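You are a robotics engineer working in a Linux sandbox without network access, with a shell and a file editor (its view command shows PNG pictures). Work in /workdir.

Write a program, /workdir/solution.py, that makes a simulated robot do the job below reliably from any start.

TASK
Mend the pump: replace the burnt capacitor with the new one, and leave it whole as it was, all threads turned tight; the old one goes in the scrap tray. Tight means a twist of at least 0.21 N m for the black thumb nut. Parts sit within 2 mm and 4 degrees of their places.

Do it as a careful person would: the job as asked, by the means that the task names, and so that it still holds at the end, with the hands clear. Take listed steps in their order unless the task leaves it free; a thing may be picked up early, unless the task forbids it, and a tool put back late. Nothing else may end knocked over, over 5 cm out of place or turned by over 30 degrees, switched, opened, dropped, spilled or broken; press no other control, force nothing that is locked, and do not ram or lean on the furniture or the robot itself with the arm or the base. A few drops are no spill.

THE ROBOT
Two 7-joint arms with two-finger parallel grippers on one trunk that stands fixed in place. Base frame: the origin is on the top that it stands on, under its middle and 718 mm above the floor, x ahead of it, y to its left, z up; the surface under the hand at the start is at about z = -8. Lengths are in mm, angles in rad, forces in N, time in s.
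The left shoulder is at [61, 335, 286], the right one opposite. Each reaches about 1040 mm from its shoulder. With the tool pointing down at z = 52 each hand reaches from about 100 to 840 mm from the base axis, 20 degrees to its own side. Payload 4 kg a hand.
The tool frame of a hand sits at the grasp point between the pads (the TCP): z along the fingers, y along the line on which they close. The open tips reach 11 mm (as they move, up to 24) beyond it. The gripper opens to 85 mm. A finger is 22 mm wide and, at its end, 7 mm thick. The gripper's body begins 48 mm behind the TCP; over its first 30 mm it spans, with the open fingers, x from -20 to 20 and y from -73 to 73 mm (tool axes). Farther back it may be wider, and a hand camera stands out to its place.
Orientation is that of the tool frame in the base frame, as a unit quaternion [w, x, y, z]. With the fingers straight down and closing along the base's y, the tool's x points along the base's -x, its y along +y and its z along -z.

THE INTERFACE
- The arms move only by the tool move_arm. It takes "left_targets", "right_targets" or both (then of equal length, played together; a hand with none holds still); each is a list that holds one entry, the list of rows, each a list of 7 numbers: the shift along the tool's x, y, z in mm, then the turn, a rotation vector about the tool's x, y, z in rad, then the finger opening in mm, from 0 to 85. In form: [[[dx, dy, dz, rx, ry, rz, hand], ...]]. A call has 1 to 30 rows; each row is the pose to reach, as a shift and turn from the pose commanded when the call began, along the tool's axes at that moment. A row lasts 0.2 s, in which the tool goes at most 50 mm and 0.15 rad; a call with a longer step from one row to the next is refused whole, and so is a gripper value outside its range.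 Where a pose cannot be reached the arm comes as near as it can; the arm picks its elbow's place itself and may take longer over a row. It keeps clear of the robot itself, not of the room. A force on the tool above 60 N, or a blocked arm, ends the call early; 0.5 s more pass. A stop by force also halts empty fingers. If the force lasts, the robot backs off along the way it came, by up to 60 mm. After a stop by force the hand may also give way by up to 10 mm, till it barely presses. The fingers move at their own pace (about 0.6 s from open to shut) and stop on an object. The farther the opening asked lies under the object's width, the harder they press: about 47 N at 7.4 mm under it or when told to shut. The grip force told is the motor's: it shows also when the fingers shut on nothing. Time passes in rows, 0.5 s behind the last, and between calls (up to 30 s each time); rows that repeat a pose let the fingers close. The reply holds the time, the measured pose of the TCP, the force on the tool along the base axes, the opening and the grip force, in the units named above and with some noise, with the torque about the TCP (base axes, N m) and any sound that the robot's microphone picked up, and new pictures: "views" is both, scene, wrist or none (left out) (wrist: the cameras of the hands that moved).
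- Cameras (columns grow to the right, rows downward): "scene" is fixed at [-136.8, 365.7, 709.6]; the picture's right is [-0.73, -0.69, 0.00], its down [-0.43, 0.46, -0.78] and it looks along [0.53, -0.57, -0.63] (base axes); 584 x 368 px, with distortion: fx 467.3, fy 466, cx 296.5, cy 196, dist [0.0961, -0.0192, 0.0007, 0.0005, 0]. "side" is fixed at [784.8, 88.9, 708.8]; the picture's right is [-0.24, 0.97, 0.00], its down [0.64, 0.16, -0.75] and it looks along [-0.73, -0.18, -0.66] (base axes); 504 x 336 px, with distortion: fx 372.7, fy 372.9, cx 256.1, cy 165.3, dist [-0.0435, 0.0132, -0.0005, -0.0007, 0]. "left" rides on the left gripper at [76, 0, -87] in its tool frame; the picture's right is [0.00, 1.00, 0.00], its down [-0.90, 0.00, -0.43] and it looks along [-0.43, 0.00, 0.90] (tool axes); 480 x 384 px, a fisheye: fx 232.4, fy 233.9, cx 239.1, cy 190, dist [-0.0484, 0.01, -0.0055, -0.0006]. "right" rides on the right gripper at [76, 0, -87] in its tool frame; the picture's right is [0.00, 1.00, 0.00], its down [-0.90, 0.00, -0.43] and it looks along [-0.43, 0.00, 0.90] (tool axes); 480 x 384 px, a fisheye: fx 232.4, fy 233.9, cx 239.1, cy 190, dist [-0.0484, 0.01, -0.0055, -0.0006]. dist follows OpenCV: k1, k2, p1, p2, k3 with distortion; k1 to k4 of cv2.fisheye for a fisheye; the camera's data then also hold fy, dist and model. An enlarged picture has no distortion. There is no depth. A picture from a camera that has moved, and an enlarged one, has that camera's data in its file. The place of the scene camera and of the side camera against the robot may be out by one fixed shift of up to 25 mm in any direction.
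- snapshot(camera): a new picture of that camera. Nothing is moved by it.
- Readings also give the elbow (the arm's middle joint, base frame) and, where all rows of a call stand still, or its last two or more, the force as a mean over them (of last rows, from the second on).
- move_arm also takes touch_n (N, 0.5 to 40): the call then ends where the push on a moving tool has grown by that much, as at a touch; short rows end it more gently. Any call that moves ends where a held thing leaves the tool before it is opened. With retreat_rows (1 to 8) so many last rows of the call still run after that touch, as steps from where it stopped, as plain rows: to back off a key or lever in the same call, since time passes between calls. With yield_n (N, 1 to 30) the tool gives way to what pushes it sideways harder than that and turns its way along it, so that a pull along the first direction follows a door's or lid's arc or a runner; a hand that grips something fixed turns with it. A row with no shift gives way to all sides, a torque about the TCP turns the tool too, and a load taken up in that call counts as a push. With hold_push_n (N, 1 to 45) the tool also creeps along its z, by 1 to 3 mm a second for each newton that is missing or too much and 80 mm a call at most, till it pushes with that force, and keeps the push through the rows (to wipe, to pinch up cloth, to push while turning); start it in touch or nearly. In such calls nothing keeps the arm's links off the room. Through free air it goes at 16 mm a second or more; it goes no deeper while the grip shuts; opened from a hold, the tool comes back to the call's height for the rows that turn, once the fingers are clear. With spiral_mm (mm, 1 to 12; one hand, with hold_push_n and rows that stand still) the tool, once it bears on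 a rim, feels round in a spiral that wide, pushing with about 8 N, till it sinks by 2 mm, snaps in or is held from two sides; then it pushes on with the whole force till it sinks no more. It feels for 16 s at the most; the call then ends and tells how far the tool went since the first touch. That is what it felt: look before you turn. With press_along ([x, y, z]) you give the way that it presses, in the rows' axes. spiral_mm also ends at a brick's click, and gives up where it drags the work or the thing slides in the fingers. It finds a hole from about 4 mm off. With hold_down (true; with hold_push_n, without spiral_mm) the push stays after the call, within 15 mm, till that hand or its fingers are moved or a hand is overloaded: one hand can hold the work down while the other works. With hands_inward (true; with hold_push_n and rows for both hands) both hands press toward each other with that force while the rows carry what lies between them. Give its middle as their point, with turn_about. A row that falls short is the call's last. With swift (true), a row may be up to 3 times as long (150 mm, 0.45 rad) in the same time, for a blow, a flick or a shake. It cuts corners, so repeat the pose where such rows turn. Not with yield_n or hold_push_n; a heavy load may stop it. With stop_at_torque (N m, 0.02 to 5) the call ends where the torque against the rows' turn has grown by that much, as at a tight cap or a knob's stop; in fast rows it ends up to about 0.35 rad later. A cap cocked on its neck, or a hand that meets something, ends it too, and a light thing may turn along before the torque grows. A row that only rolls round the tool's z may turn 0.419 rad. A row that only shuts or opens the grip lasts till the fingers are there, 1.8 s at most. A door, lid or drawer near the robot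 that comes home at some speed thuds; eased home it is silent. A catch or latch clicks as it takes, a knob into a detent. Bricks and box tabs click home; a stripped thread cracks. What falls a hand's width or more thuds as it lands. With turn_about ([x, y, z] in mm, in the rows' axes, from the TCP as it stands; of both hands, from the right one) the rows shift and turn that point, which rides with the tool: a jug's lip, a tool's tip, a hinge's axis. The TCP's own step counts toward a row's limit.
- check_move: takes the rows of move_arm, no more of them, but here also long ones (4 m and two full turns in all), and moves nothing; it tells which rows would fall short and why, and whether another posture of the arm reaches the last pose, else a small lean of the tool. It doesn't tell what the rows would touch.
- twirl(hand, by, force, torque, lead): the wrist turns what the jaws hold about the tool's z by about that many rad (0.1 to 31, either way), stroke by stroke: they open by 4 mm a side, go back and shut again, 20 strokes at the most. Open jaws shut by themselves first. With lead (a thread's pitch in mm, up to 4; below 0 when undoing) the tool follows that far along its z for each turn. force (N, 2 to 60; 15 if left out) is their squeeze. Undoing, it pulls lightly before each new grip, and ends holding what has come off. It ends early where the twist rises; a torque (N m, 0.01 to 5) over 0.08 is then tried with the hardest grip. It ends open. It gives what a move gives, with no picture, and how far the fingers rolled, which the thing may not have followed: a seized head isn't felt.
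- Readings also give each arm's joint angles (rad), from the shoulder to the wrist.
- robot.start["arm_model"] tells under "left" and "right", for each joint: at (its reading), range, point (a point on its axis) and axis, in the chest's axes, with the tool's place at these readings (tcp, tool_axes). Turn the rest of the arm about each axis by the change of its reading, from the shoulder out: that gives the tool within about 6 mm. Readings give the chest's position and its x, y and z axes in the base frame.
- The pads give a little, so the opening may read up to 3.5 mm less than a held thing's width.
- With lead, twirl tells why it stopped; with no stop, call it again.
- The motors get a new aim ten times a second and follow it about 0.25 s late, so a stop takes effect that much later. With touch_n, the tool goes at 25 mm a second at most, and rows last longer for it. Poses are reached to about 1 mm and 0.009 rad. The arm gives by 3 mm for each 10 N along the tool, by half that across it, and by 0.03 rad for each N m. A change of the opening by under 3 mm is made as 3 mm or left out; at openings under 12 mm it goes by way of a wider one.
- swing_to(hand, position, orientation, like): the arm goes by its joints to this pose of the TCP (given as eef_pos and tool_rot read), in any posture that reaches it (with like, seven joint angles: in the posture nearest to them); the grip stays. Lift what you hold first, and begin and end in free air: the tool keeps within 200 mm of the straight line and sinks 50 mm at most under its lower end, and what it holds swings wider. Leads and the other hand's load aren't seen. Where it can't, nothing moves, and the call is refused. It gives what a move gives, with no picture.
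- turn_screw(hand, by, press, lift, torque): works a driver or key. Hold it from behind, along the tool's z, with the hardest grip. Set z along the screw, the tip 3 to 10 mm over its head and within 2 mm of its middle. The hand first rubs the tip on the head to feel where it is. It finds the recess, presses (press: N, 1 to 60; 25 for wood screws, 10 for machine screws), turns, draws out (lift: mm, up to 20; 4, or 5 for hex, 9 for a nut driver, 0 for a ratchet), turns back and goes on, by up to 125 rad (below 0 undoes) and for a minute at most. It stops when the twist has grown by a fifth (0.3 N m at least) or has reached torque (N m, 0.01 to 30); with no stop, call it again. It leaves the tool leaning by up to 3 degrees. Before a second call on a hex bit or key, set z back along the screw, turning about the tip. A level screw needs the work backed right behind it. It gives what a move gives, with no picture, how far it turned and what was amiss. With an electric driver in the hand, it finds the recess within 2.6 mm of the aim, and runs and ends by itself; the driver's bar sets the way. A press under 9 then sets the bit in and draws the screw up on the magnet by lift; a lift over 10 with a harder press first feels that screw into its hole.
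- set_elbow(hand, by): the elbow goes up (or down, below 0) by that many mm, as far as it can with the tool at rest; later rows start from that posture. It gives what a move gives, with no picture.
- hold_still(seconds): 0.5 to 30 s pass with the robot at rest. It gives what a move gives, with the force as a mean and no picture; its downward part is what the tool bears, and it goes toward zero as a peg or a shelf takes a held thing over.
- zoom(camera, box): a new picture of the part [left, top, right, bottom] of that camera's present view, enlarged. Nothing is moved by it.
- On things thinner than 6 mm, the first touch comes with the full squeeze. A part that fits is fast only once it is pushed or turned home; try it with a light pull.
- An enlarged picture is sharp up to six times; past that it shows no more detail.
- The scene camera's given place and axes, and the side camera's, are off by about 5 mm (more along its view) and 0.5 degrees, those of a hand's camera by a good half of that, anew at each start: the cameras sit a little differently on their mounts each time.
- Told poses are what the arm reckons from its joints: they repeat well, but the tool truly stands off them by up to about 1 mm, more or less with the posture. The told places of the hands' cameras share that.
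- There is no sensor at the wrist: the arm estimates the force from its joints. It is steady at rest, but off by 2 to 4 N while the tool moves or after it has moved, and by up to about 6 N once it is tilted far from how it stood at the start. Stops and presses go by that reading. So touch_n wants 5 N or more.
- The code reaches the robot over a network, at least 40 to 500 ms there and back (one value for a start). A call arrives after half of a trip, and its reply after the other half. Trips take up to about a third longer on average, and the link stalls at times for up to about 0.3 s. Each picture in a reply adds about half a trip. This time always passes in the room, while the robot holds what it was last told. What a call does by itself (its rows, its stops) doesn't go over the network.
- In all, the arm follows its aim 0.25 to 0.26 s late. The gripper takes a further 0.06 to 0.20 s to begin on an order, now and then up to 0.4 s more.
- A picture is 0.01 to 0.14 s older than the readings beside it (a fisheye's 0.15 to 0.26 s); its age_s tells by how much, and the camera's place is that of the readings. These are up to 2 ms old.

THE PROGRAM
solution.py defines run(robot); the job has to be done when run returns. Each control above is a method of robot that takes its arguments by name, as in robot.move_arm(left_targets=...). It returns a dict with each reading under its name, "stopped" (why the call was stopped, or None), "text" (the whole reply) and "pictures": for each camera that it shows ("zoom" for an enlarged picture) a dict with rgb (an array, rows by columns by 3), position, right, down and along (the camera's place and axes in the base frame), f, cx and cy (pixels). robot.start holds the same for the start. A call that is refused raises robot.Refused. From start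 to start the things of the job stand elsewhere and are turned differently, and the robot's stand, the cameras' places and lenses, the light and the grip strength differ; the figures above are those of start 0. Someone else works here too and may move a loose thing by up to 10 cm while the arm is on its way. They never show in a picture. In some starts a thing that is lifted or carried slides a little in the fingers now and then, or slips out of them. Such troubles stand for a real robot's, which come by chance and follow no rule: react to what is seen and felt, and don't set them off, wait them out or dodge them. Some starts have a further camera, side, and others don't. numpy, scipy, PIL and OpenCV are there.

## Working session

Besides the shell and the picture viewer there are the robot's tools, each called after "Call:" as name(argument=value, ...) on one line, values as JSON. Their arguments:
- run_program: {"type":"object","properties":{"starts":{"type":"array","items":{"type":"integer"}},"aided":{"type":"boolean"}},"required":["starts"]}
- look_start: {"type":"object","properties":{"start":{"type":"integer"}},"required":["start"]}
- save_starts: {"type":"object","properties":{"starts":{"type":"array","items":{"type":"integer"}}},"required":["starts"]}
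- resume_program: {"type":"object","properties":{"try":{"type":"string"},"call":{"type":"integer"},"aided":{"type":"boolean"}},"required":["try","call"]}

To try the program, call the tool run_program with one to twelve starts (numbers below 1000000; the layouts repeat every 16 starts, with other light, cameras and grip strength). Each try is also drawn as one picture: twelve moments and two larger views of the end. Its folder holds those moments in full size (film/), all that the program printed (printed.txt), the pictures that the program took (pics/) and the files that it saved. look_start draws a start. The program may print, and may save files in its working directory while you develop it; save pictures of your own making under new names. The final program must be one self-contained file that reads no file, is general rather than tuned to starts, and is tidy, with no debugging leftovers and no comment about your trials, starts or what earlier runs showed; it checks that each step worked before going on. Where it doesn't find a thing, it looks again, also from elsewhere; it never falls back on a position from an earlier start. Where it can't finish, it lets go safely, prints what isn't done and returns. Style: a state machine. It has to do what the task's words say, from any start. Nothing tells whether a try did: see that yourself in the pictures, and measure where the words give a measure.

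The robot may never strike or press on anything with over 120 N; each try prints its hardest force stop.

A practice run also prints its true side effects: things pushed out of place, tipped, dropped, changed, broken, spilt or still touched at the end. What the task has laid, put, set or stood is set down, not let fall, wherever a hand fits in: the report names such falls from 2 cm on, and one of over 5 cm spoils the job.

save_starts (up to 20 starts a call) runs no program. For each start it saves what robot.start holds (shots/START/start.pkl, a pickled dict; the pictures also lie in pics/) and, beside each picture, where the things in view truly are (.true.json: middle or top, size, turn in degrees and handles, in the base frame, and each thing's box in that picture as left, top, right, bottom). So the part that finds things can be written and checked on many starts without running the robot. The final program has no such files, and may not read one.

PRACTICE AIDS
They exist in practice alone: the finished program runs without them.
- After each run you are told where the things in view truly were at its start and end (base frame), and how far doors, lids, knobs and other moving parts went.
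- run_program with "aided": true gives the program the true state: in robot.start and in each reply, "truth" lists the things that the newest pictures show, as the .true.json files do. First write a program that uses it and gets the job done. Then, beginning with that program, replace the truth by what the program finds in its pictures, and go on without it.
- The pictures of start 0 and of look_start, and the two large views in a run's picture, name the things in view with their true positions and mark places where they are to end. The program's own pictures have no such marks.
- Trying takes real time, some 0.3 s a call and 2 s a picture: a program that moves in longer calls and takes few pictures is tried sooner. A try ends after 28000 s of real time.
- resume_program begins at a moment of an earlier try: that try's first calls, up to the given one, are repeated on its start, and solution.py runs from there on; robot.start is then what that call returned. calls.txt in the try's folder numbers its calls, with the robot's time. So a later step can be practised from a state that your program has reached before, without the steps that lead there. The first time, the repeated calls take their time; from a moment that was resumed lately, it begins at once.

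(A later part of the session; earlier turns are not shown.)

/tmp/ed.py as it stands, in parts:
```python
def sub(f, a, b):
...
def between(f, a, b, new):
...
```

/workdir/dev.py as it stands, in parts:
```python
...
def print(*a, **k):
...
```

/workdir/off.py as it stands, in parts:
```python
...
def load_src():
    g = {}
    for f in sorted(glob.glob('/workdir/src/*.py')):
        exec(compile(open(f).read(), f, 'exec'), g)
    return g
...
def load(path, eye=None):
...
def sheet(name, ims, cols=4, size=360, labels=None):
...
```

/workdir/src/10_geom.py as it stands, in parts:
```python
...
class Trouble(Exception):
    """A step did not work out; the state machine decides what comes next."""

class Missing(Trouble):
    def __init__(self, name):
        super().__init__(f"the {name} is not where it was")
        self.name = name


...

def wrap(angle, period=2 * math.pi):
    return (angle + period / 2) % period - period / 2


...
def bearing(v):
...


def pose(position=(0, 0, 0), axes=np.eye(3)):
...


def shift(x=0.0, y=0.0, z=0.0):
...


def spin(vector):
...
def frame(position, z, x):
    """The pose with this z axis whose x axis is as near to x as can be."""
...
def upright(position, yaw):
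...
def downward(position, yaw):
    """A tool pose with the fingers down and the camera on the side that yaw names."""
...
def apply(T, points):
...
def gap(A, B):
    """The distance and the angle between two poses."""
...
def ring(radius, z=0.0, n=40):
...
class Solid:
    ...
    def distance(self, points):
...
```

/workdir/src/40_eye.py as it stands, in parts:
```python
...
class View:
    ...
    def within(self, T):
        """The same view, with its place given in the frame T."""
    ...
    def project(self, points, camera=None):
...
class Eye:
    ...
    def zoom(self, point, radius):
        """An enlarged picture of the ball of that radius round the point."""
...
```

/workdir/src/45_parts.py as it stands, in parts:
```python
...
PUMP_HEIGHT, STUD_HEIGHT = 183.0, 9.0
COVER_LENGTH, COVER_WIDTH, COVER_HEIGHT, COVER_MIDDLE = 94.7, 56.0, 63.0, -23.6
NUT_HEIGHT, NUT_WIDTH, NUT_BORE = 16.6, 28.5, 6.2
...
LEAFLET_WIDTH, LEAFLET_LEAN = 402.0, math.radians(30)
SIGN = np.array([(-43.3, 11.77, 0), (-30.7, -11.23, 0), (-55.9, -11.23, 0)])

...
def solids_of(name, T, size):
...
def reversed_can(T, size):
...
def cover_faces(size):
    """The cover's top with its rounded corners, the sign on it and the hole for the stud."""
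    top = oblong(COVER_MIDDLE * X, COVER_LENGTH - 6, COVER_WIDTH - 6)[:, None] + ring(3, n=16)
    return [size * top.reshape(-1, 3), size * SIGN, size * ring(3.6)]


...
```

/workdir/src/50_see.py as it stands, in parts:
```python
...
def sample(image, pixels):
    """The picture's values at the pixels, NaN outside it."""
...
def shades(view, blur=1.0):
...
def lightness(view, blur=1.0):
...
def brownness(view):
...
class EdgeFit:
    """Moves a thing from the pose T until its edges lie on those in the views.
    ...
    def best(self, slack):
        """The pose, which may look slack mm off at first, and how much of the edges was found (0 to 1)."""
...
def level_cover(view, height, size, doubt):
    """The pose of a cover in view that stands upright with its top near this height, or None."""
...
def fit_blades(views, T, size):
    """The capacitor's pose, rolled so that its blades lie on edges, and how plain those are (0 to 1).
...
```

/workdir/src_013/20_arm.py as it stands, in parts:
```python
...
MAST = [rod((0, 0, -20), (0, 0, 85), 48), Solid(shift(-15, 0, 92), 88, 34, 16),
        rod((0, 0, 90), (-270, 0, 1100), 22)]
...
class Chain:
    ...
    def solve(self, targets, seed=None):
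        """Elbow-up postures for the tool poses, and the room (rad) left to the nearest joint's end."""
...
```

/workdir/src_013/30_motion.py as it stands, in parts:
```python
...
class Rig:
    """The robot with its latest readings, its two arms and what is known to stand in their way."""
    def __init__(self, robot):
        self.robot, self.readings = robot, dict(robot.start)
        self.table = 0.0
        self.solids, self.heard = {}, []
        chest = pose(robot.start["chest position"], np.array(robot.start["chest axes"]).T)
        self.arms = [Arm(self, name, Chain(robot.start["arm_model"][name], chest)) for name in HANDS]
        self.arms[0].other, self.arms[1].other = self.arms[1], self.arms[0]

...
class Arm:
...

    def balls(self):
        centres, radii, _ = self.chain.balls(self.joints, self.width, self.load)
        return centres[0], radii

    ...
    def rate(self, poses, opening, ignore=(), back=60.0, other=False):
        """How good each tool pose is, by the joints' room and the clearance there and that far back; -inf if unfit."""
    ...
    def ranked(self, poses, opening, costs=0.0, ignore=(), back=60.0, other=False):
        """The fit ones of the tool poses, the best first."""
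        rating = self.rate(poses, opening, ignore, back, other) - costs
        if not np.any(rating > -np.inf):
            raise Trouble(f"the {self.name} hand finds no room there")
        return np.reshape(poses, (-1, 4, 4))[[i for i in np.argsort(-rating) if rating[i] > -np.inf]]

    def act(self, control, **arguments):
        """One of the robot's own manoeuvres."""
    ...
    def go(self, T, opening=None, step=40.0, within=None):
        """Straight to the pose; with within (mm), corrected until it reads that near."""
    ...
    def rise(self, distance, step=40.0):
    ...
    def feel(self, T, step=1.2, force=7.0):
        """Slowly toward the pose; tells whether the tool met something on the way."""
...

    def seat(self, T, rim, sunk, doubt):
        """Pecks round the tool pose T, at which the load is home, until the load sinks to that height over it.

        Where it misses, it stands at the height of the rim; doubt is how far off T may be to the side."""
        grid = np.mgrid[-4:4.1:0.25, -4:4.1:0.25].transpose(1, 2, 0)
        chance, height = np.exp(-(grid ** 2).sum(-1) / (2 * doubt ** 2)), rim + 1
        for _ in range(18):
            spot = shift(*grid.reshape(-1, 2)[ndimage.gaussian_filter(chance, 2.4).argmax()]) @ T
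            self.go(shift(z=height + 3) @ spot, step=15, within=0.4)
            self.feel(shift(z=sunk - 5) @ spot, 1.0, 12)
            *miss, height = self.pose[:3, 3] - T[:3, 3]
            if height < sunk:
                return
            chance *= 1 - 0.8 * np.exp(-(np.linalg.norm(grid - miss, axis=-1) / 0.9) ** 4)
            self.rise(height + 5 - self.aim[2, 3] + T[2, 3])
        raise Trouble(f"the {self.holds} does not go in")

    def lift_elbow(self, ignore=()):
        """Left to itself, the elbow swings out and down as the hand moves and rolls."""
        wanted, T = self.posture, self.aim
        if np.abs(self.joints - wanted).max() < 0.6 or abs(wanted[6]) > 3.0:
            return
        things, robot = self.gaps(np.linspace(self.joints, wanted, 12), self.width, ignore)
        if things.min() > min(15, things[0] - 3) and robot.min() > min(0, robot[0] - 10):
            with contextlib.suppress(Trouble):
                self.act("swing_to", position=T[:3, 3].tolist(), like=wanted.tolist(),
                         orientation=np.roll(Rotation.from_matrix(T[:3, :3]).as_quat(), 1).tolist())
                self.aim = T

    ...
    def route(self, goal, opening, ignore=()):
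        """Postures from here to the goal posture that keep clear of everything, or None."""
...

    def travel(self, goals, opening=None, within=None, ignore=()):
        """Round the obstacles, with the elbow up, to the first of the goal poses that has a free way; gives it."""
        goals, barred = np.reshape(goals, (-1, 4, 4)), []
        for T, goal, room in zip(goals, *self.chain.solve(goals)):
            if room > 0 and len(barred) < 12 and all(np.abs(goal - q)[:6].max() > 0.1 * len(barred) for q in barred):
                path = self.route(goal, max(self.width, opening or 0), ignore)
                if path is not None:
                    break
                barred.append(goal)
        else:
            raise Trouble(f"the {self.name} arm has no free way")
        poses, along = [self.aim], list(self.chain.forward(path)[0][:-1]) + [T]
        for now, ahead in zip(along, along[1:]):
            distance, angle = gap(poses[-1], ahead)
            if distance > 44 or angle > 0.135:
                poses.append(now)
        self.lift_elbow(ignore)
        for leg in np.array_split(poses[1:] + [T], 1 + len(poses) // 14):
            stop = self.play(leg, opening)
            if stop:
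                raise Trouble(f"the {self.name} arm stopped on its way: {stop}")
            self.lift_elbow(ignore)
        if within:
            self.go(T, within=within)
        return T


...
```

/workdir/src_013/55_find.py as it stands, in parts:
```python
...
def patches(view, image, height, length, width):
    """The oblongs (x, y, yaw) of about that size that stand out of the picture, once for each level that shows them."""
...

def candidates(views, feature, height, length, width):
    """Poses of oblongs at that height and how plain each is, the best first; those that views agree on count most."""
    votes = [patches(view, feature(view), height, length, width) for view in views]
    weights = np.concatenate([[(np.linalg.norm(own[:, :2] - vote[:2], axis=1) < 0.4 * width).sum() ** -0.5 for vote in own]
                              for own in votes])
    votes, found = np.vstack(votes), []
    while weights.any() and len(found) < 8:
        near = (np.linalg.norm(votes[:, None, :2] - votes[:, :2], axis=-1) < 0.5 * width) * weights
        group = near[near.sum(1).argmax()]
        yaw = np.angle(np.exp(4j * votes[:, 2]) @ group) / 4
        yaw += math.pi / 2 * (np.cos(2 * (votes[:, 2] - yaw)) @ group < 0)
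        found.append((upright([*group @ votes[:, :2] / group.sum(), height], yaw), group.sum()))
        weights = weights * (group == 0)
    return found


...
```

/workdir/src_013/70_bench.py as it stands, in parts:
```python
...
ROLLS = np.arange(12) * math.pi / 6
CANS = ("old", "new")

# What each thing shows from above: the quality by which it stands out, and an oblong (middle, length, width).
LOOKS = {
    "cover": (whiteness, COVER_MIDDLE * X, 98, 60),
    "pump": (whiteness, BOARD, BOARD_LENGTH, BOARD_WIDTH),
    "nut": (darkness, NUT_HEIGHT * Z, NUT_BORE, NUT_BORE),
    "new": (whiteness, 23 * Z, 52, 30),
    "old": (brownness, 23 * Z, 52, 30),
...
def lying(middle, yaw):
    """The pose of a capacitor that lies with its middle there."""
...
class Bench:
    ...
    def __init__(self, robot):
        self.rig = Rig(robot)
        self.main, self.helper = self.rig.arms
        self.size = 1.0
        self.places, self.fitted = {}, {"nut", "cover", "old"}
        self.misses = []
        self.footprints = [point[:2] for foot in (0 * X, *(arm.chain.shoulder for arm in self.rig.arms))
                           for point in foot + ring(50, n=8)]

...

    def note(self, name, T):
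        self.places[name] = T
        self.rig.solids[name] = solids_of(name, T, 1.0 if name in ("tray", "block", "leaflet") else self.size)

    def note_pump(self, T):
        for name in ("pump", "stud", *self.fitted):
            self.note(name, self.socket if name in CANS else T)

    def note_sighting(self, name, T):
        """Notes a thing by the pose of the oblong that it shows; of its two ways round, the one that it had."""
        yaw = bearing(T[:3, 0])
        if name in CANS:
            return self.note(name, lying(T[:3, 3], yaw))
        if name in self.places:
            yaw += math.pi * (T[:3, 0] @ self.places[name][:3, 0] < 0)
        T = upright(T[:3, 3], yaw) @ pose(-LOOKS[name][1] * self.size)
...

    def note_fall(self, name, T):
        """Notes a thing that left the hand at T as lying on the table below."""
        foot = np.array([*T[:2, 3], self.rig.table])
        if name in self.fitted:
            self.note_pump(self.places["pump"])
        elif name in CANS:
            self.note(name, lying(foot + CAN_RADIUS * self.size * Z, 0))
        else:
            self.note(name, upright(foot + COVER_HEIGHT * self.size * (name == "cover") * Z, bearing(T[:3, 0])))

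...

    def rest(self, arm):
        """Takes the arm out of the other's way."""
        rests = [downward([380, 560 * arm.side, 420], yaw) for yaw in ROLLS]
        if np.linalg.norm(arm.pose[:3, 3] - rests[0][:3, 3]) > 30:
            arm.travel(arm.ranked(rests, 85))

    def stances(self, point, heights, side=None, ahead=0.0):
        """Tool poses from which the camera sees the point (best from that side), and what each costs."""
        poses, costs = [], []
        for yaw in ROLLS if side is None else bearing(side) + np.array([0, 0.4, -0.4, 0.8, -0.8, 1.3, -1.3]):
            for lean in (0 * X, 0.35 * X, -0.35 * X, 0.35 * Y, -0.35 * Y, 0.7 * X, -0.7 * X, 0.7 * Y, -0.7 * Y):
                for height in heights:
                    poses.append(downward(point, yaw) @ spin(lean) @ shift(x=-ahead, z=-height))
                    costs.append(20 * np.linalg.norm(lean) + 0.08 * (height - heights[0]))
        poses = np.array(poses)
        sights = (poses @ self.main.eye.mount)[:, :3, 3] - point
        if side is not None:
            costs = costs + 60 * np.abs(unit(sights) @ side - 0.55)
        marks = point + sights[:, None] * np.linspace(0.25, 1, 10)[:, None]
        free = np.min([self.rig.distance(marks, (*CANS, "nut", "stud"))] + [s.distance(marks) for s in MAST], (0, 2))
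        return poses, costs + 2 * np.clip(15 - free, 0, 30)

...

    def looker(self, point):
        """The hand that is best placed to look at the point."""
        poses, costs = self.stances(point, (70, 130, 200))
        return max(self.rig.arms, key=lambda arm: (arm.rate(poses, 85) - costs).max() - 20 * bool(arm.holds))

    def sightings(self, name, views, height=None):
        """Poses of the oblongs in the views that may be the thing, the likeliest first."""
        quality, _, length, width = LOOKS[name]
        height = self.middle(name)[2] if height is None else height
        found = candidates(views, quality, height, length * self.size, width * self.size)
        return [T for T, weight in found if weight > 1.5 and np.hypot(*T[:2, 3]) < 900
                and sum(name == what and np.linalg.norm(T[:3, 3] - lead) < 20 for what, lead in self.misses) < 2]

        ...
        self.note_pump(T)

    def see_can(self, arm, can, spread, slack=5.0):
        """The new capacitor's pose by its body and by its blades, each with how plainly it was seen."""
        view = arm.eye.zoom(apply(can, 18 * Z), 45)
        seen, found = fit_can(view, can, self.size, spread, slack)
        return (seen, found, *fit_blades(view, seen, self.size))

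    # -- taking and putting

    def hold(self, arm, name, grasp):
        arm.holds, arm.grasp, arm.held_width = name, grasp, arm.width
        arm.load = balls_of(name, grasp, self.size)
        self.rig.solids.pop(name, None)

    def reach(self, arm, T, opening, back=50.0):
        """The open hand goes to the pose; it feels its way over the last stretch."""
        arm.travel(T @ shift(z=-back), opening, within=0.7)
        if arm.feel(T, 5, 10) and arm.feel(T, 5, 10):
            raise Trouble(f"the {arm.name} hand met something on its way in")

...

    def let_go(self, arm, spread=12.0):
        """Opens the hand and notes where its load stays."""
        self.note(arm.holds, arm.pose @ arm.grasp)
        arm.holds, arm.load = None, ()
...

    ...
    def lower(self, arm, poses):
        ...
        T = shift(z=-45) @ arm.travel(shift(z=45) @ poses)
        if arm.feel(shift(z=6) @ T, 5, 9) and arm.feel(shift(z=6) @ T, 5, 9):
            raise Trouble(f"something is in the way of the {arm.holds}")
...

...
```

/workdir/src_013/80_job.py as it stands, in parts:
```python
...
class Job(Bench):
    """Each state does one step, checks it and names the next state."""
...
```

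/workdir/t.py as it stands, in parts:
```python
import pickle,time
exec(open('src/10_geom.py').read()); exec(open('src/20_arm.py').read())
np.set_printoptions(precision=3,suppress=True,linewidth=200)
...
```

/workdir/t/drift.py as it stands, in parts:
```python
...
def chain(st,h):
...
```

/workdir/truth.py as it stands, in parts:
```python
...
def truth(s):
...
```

```bash
cd /workdir && cat > /tmp/e.py <<'E'
import sys; sys.path.insert(0,'/workdir')
from ed import *
sub('45_parts.py','SIGN = np.array([(-43.3, 11.77, 0), (-30.7, -11.23, 0), (-55.9, -11.23, 0)])','SIGN = np.array([(-43.5, 11.77, 0), (-30.9, -11.23, 0), (-56.1, -11.23, 0)])')
sub('45_parts.py','94.7, 56.0, 63.0, -23.6','94.6, 56.2, 63.0, -23.6')
sub('45_parts.py','ring(3.6)','ring(4.1)')
sub('10_geom.py','class Missing(Trouble):','''class Barred(Trouble):
    """An arm cannot get where it is needed."""


class Missing(Trouble):''')
M='30_motion.py'
sub(M,'''        self.solids, self.heard = {}, []
''','''        self.solids, self.heard = {}, []
        self.whim, self.dice = 0.0, np.random.default_rng(0)      # after a failure, choices vary
''')
sub(M,'''        rating = self.rate(poses, opening, ignore, back, other) - costs
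        if not np.any(rating > -np.inf):
            raise Trouble(''','''        rating = self.rate(poses, opening, ignore, back, other) - costs
        rating += self.rig.whim * self.rig.dice.random(len(rating))
        if not np.any(rating > -np.inf):
            raise Barred(''')
sub(M,'''    def balls(self):''','''    @contextlib.contextmanager
    def supposed_at(self, T, opening):
        """For planning ahead: meanwhile the arm counts as standing there."""
        readings = self.rig.readings
        self.rig.readings = {**readings, f"{self.name}_joint angles": self.chain.solve(T)[0][0],
                             f"{self.name}_eef_pos": T[:3, 3], f"{self.name}_tool_rot": quaternion(T),
                             f"{self.name}_grip_width": opening}
        try:
            yield
        finally:
            self.rig.readings = readings

    def balls(self):''')
sub(M,'''                self.act("swing_to", position=T[:3, 3].tolist(), like=wanted.tolist(),
                         orientation=np.roll(Rotation.from_matrix(T[:3, :3]).as_quat(), 1).tolist())''','''                self.act("swing_to", position=T[:3, 3].tolist(), orientation=quaternion(T), like=wanted.tolist())''')
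sub('10_geom.py','def wrap(','''def quaternion(T):
    return np.roll(Rotation.from_matrix(T[:3, :3]).as_quat(), 1).tolist()


def wrap(''')
between(M,'    def travel(','        poses, along = [self.aim]','''    def way(self, goals, opening, ignore=()):
        """The first of the goal poses that has a free way, and the postures along it."""
        goals, barred = np.reshape(goals, (-1, 4, 4)), []
        for T, goal, room in zip(goals, *self.chain.solve(goals)):
            if room > 0 and len(barred) < 12 and all(np.abs(goal - q)[:6].max() > 0.1 * len(barred) for q in barred):
                path = self.route(goal, opening, ignore)
                if path is not None:
                    return T, path
                barred.append(goal)
        raise Barred(f"the {self.name} arm has no free way")

    def travel(self, goals, opening=None, within=None, ignore=()):
        """Round the obstacles, with the elbow up, to the first of the goal poses that has a free way; gives it."""
        T, path = self.way(goals, max(self.width, opening or 0), ignore)
''')
between(M,'    def seat(','    def lift_elbow(','''    def meets(self, T, force=10.0):
        """Feels its way to the pose more briskly. The force reading jumps at times, so a touch has to come twice."""
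        return self.feel(T, 5, force) and self.feel(T, 5, force)

    def tug(self):
        """Tells by a light pull whether the load sits fast."""
        before, height = self.aim, self.pose[2, 3]
        self.go(shift(z=4.5) @ before, step=1.0)
        fast = self.pose[2, 3] < height + 3
        self.go(before, step=2)
        return fast

    def seat(self, T, rim, sunk, doubt):
        """Pecks round the tool pose T, at which the load is home, until the load sinks to that height over it.

        Where it misses, it stands at the height of the rim; doubt is how far off T may be to the side."""
        grid = np.mgrid[-4:4.1:0.25, -4:4.1:0.25].transpose(1, 2, 0)
        chance, height = np.exp(-(grid ** 2).sum(-1) / (2 * doubt ** 2)), rim + 1
        for _ in range(12):
            spot = shift(*grid.reshape(-1, 2)[ndimage.gaussian_filter(chance, 2.4).argmax()]) @ T
            self.go(shift(z=height + 3) @ spot, step=15, within=0.4)
            self.feel(shift(z=sunk - 5) @ spot, 1.0, 12)
            *miss, height = self.pose[:3, 3] - T[:3, 3]
            if height < sunk:
                return
            chance *= 1 - 0.8 * np.exp(-(np.linalg.norm(grid - miss, axis=-1) / 0.9) ** 4)
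            self.rise(height + 5 - self.aim[2, 3] + T[2, 3])
            if height > rim + 5:
                break
        raise Trouble(f"the {self.holds} does not go in")

''')
between('55_find.py','def candidates(','    votes, found = np.vstack','''def candidates(votes, height, width):
    """Groups each view's patches into poses, and tells how plain each is; those that views agree on count most."""
    weights = np.concatenate([[(np.linalg.norm(own[:, :2] - vote[:2], axis=1) < 0.4 * width).sum() ** -0.5 for vote in own]
                              for own in votes])
''')
B='70_bench.py'
sub(B,'''        self.misses = []
''','''        self.views, self.misses = [arm.eye.first for arm in self.rig.arms], []
''')
between(B,'    def note(self','    def note_fall(','''    def note(self, name, T):
        self.places[name] = T
        self.rig.solids[name] = solids_of(name, T, 1.0 if name in ("tray", "block", "leaflet") else self.size)

    def note_pump(self, T):
        for name in ("pump", "stud", *self.fitted):
            self.note(name, self.socket if name in CANS else T)

    def note_seen(self, name, T):
        if name == "pump" or name in self.fitted:
            self.note_pump(T)
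        else:
            self.note(name, T)

''')
between(B,'    def rest(self','    def stances(','''    def rests(self, arm):
        return arm.ranked([downward([380, 560 * arm.side, 420], yaw) for yaw in ROLLS], 85)

    def rest(self, arm):
        """Takes the arm out of the other's way."""
        rests = self.rests(arm)
        if gap(arm.pose, rests[0])[0] > 30:
            arm.travel(rests)

''')
between(B,'    def stances(','    def looker(','''    def stances(self, point, heights, ahead=0.0):
        """Tool poses from which the camera sees the point, and what each costs."""
        poses, costs = [], []
        for yaw, height in itertools.product(ROLLS, heights):
            for lean in (0 * X, 0.35 * X, -0.35 * X, 0.35 * Y, -0.35 * Y, 0.7 * X, -0.7 * X, 0.7 * Y, -0.7 * Y):
                poses.append(downward(point, yaw) @ spin(lean) @ shift(x=-ahead, z=-height))
                costs.append(20 * np.linalg.norm(lean) + 0.08 * (height - heights[0]))
        poses = np.array(poses)
        sights = (poses @ self.main.eye.mount)[:, :3, 3] - point
        marks = point + sights[:, None] * np.linspace(0.25, 1, 10)[:, None]
        free = np.min([self.rig.distance(marks, (*CANS, "nut", "stud"))] + [s.distance(marks) for s in MAST], (0, 2))
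        return poses, costs + 2 * np.clip(20 - free, 0, 35)

    def face(self, arm, point, heights=(70, 130, 200), ahead=15.0):
        """Brings the hand to where its camera sees the point."""
        poses, costs = self.stances(point, heights, ahead)
        self.rest(arm.other)
        arm.travel(arm.ranked(poses, 85, costs, back=0), None if arm.holds else 85)

    def peer(self, arm, point, T, ahead, height):
        """The same for a hand that is to stay turned as in T; the point comes to lie ahead of the fingers."""
        poses = [pose(point, T[:3, :3]) @ shift(x=-ahead, z=-height - more) for more in (0, 40, 80)]
        self.rest(arm.other)
        try:
            arm.travel(arm.ranked(poses, arm.width, np.array([0, 8, 16]), back=0))
        except Barred:
            self.face(arm, point, (height, height + 60), ahead)

''')
between(B,'    def sightings(','    # -- taking and putting','''    def fit(self, name, views, T, spread, slack, pivot=None):
        return EdgeFit(name, views, T, self.size, spread, pivot).best(slack)

    def sightings(self, name, views, height=None):
        """Poses that the thing may have, by the oblongs in the views that nothing known hides; the likeliest first."""
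        quality, middle, length, width = LOOKS[name]
        height = self.middle(name)[2] if height is None else height
        ignore = self.rig.solids if height > self.rig.table + 100 else (name, "tray", "block", "nut", *CANS)
        votes = []
        for view in views:
            own = patches(view, quality(view), height, length * self.size, width * self.size)
            rays = np.linspace(own * (1, 1, 0) + height * Z, view.pose[:3, 3], 40)
            votes.append(own[self.rig.distance(rays, ignore).min(0) > -6])
        found = []
        for T, weight in candidates(votes, height, width * self.size):
            misses = sum(name == what and np.linalg.norm(T[:3, 3] - lead) < 20 for what, lead in self.misses)
            yaw = bearing(T[:3, 0]) + math.pi * (T[:3, 0] @ self.places.get(name, T)[:3, 0] < 0)
            if weight > 1.5 and np.hypot(*T[:2, 3]) < 900:
                found.append((weight * 0.5 ** misses, lying(T[:3, 3], yaw) if name in CANS
                              else upright(T[:3, 3], yaw) @ pose(-middle * self.size)))
        return [T for _, T in sorted(found, key=lambda sighting: -sighting[0])]

    def recognise(self, name, view, T):
        """The true pose of a thing that the view is to show near T, or None if it does not."""
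        if name == "cover":
            cover = level_cover(view, T[2, 3], self.size, 1.5)
            if cover is not None or "cover" in self.fitted:
                return cover
            T, found = self.fit(name, [view], T, [6, 6, 6, 0.1, 0.1, 0.1], 10)
        elif name == "pump":
            T, found = self.fit("board" if self.fitted else "socket", [view], T, [6, 6, 0.3, 1e-4, 1e-4, 0.06], 8)
        elif name == "nut":
            T, found = self.fit(name, [view], T, [6, 6, 2, 0.01, 0.01, 0.2], 10)
        elif name in CANS:
            ends = []
            for _ in range(2):
                T, found = self.fit(name, [view], frame(T[:3, 3], T[:3, 2], Z), [3, 6, 6, 0.2, 0.12, 1e-4], 10)
                ends.append((found + 0.5 * fit_blades([view], T, self.size)[1], found, T))
                T = reversed_can(T, self.size)
            _, found, T = max(ends, key=lambda end: end[0])
        else:
            return next((seen for seen in self.sightings(name, [view]) if gap(seen, T)[0] < 130), None)
        return T if found > PLAIN else None

    def see(self, arm, name, radius=45.0):
        """Notes just where the thing is, looking from where the hand is."""
        T = self.places[name]
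        point = apply(T, SIGN.mean(0) * self.size) if name == "cover" else self.middle(name)
        T = self.recognise(name, arm.eye.zoom(point, radius), T)
        if T is None:
            raise Missing(name)
        self.note_seen(name, T)

    def see_cover(self, arm, T):
        """Looks at the cover with the hand turned as in T."""
        self.peer(arm, apply(self.places["cover"], SIGN.mean(0) * self.size), T, 35 if arm.holds else 18, 75)
        self.see(arm, "cover")

    def search(self, name):
        """Looks for the thing in ever wider rings round where it was, and more closely at what may be it."""
        name = "cover" if name == "pump" and "cover" in self.fitted else name
        last, views, tried = self.middle(name), [], []
        for offset in (0 * X, *ring(80, n=4), *ring(180, n=7), None):
            if offset is None:
                views += self.views
            else:
                with contextlib.suppress(Barred):
                    arm = self.looker(last + offset)
                    self.face(arm, last + offset, (160, 240, 320), 40)
                    views.append(arm.eye.zoom(last + offset, 100 if name == "nut" else 140))
            for T in self.sightings(name, views)[:3] if views else ():
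                point = apply(T, LOOKS[name][1] * self.size)
                if all(np.linalg.norm(point - lead) > 15 for lead in tried):
                    tried.append(point)
                    with contextlib.suppress(Barred):
                        arm = self.looker(point)
                        self.face(arm, point, ahead=70 if arm.holds else 15)
                        T = self.recognise(name, arm.eye.zoom(point, 25 + LOOKS[name][2] / 2), T)
                        if T is not None:
                            return self.note_seen(name, T)
        raise Missing(name)

''')
sub(B,'''CANS = ("old", "new")
''','''CANS = ("old", "new")
PLAIN = 0.45        # how much of a thing's edges has to be found
''')
sub(B,'''        if arm.feel(T, 5, 10) and arm.feel(T, 5, 10):''','''        if arm.meets(T):''')
sub(B,'''        if arm.feel(shift(z=6) @ T, 5, 9) and arm.feel(shift(z=6) @ T, 5, 9):''','''        if arm.meets(shift(z=6) @ T):''')
sub(B,'''    def let_go(self''','''    def check_grasp(self, arm, views=()):
        """Looks how the load sits in the hand, also in the given views of it; tells whether it was plain to see."""
        own = arm.eye.zoom(apply(arm.pose @ arm.grasp, LOOKS[arm.holds][1]), 22 + 0.35 * LOOKS[arm.holds][2])
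        roll = {"nut": 0.2, "cover": 0.02}.get(arm.holds, 0.05 * abs(arm.grasp[0, 2]) + 1e-4)
        grasp, found = self.fit(arm.holds, [own.within(arm.pose), *views], arm.grasp, [3, 1.5, 3, 0.04, 0.12, roll], 7, np.eye(4))
        if found > PLAIN - 0.05:
            self.hold(arm, arm.holds, grasp)
        return found > PLAIN - 0.05

    def let_go(self''')
E
python3 /tmp/e.py; cat > t/tray.py <<'E'
import sys,time; sys.path.insert(0,'/workdir')
from off import *
ims=[];labs=[]
for f in sorted(glob.glob(f'runs/{sys.argv[1]}_*/v*_scrap_old_z*.png')):
    v=load(f); b=brownness(v); T=v.places['tray']
    floor=apply(T,np.mgrid[-40:41:2,-36:37:2,20:21].reshape(3,-1).T)
    s=sample(b,v.project(floor)); 
    im=np.hstack([v.rgb[:,:,::-1],cv2.cvtColor(np.uint8(np.clip(b,0,1)*255),cv2.COLOR_GRAY2BGR)])
    ims.append(im); labs.append(f[14:16]+' %.2f %.2f'%((s>0.25).mean(),(s>0.4).mean()))
sheet('a',ims,4,480,labs)
E
python3 t/tray.py 013
```

```text
(no output)
```

View /workdir/view/a.png

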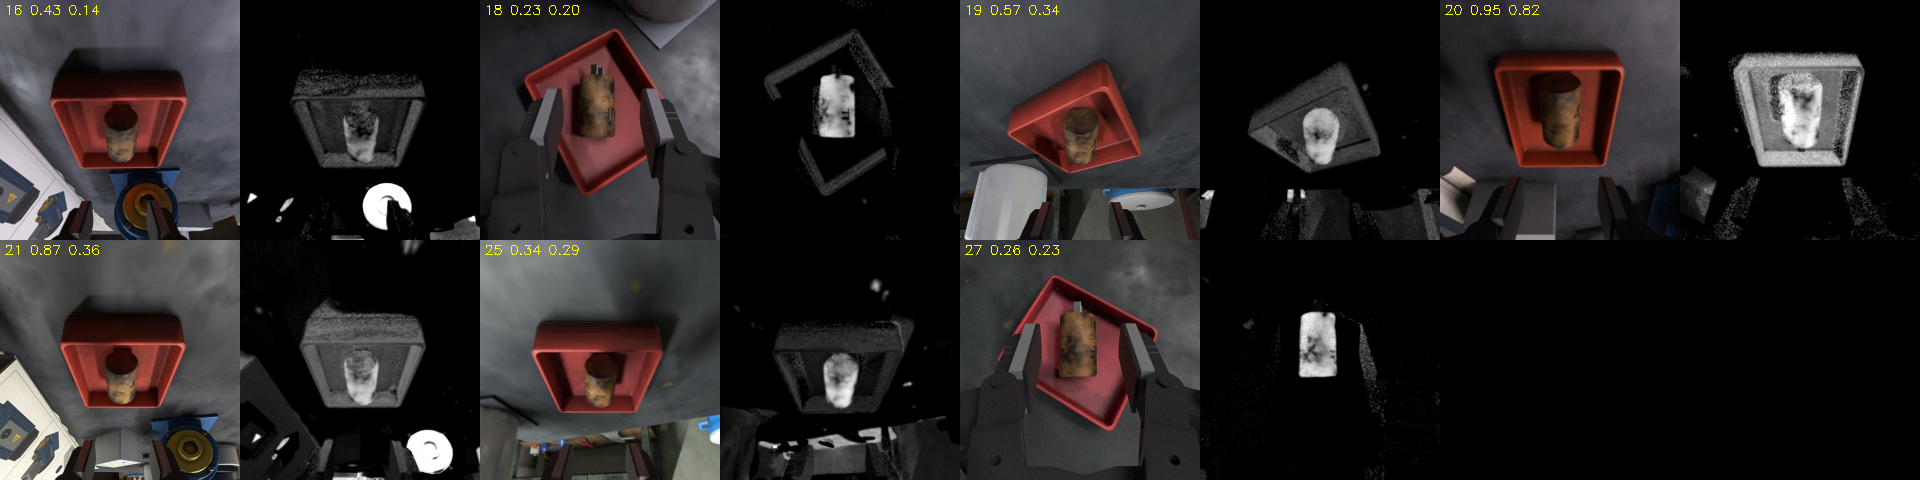

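```bash
cd /workdir && cat >> off.py <<'E'
def bench(v):
    b = Job.__new__(Job); b.size = v.size; b.places = dict(v.places); b.misses = []; b.fitted = set(); b.views = []
    b.rig = Rig.__new__(Rig); b.rig.table = v.table; b.rig.solids = {}
    for k, T in v.places.items():
        if k not in (v.holds, v.other_holds): b.note(k, T)
    return b
E
cat > t/tray.py <<'E'
import sys,time; sys.path.insert(0,'/workdir')
from off import *
G=EdgeFit.best.__globals__
def tan(view):
    r,g,b=shades(view,1.3); return 4*np.minimum(r-b,2*(g-b)-0.3*(r-g))/(r+g+b+30)
for f in sorted(glob.glob(f'runs/{sys.argv[1]}_*/v*_scrap_old_z*.png')):
    v=load(f); b=bench(v); t=v.truth['burnt capacitor']['centre']; out=[]
    S=b.sightings('old',[v],v.table+18)
    for q in (lightness,brownness,tan,lambda v:tan(v)+0.5*lightness(v)):
        G['EDGES']['old']=(can_edges,q,False)
        for T in S[:1]:
            T,found=b.fit('old',[v],T,[3, 6, 6, 0.2, 0.12, 1e-4],10); out.append(f"{(apply(T,24*Z)-t).round()} {found:.2f}")
    print(f[14:16],[(apply(T,24*Z)-t).round() for T in S[:2]],*out,sep=' | ')
E
OMP_NUM_THREADS=1 python3 t/tray.py 013
```

```text
16 | []
18 | [array([3., 2., 2.])] | [3. 4. 1.] 0.71 | [3. 4. 0.] 0.67 | [3. 4. 1.] 0.67 | [3. 3. 0.] 0.70
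19 | []
20 | []
21 | []
25 | []
27 | [array([2., 4., 3.])] | [2. 5. 2.] 0.62 | [2. 5. 2.] 0.66 | [2. 5. 2.] 0.65 | [2. 5. 2.] 0.56
```

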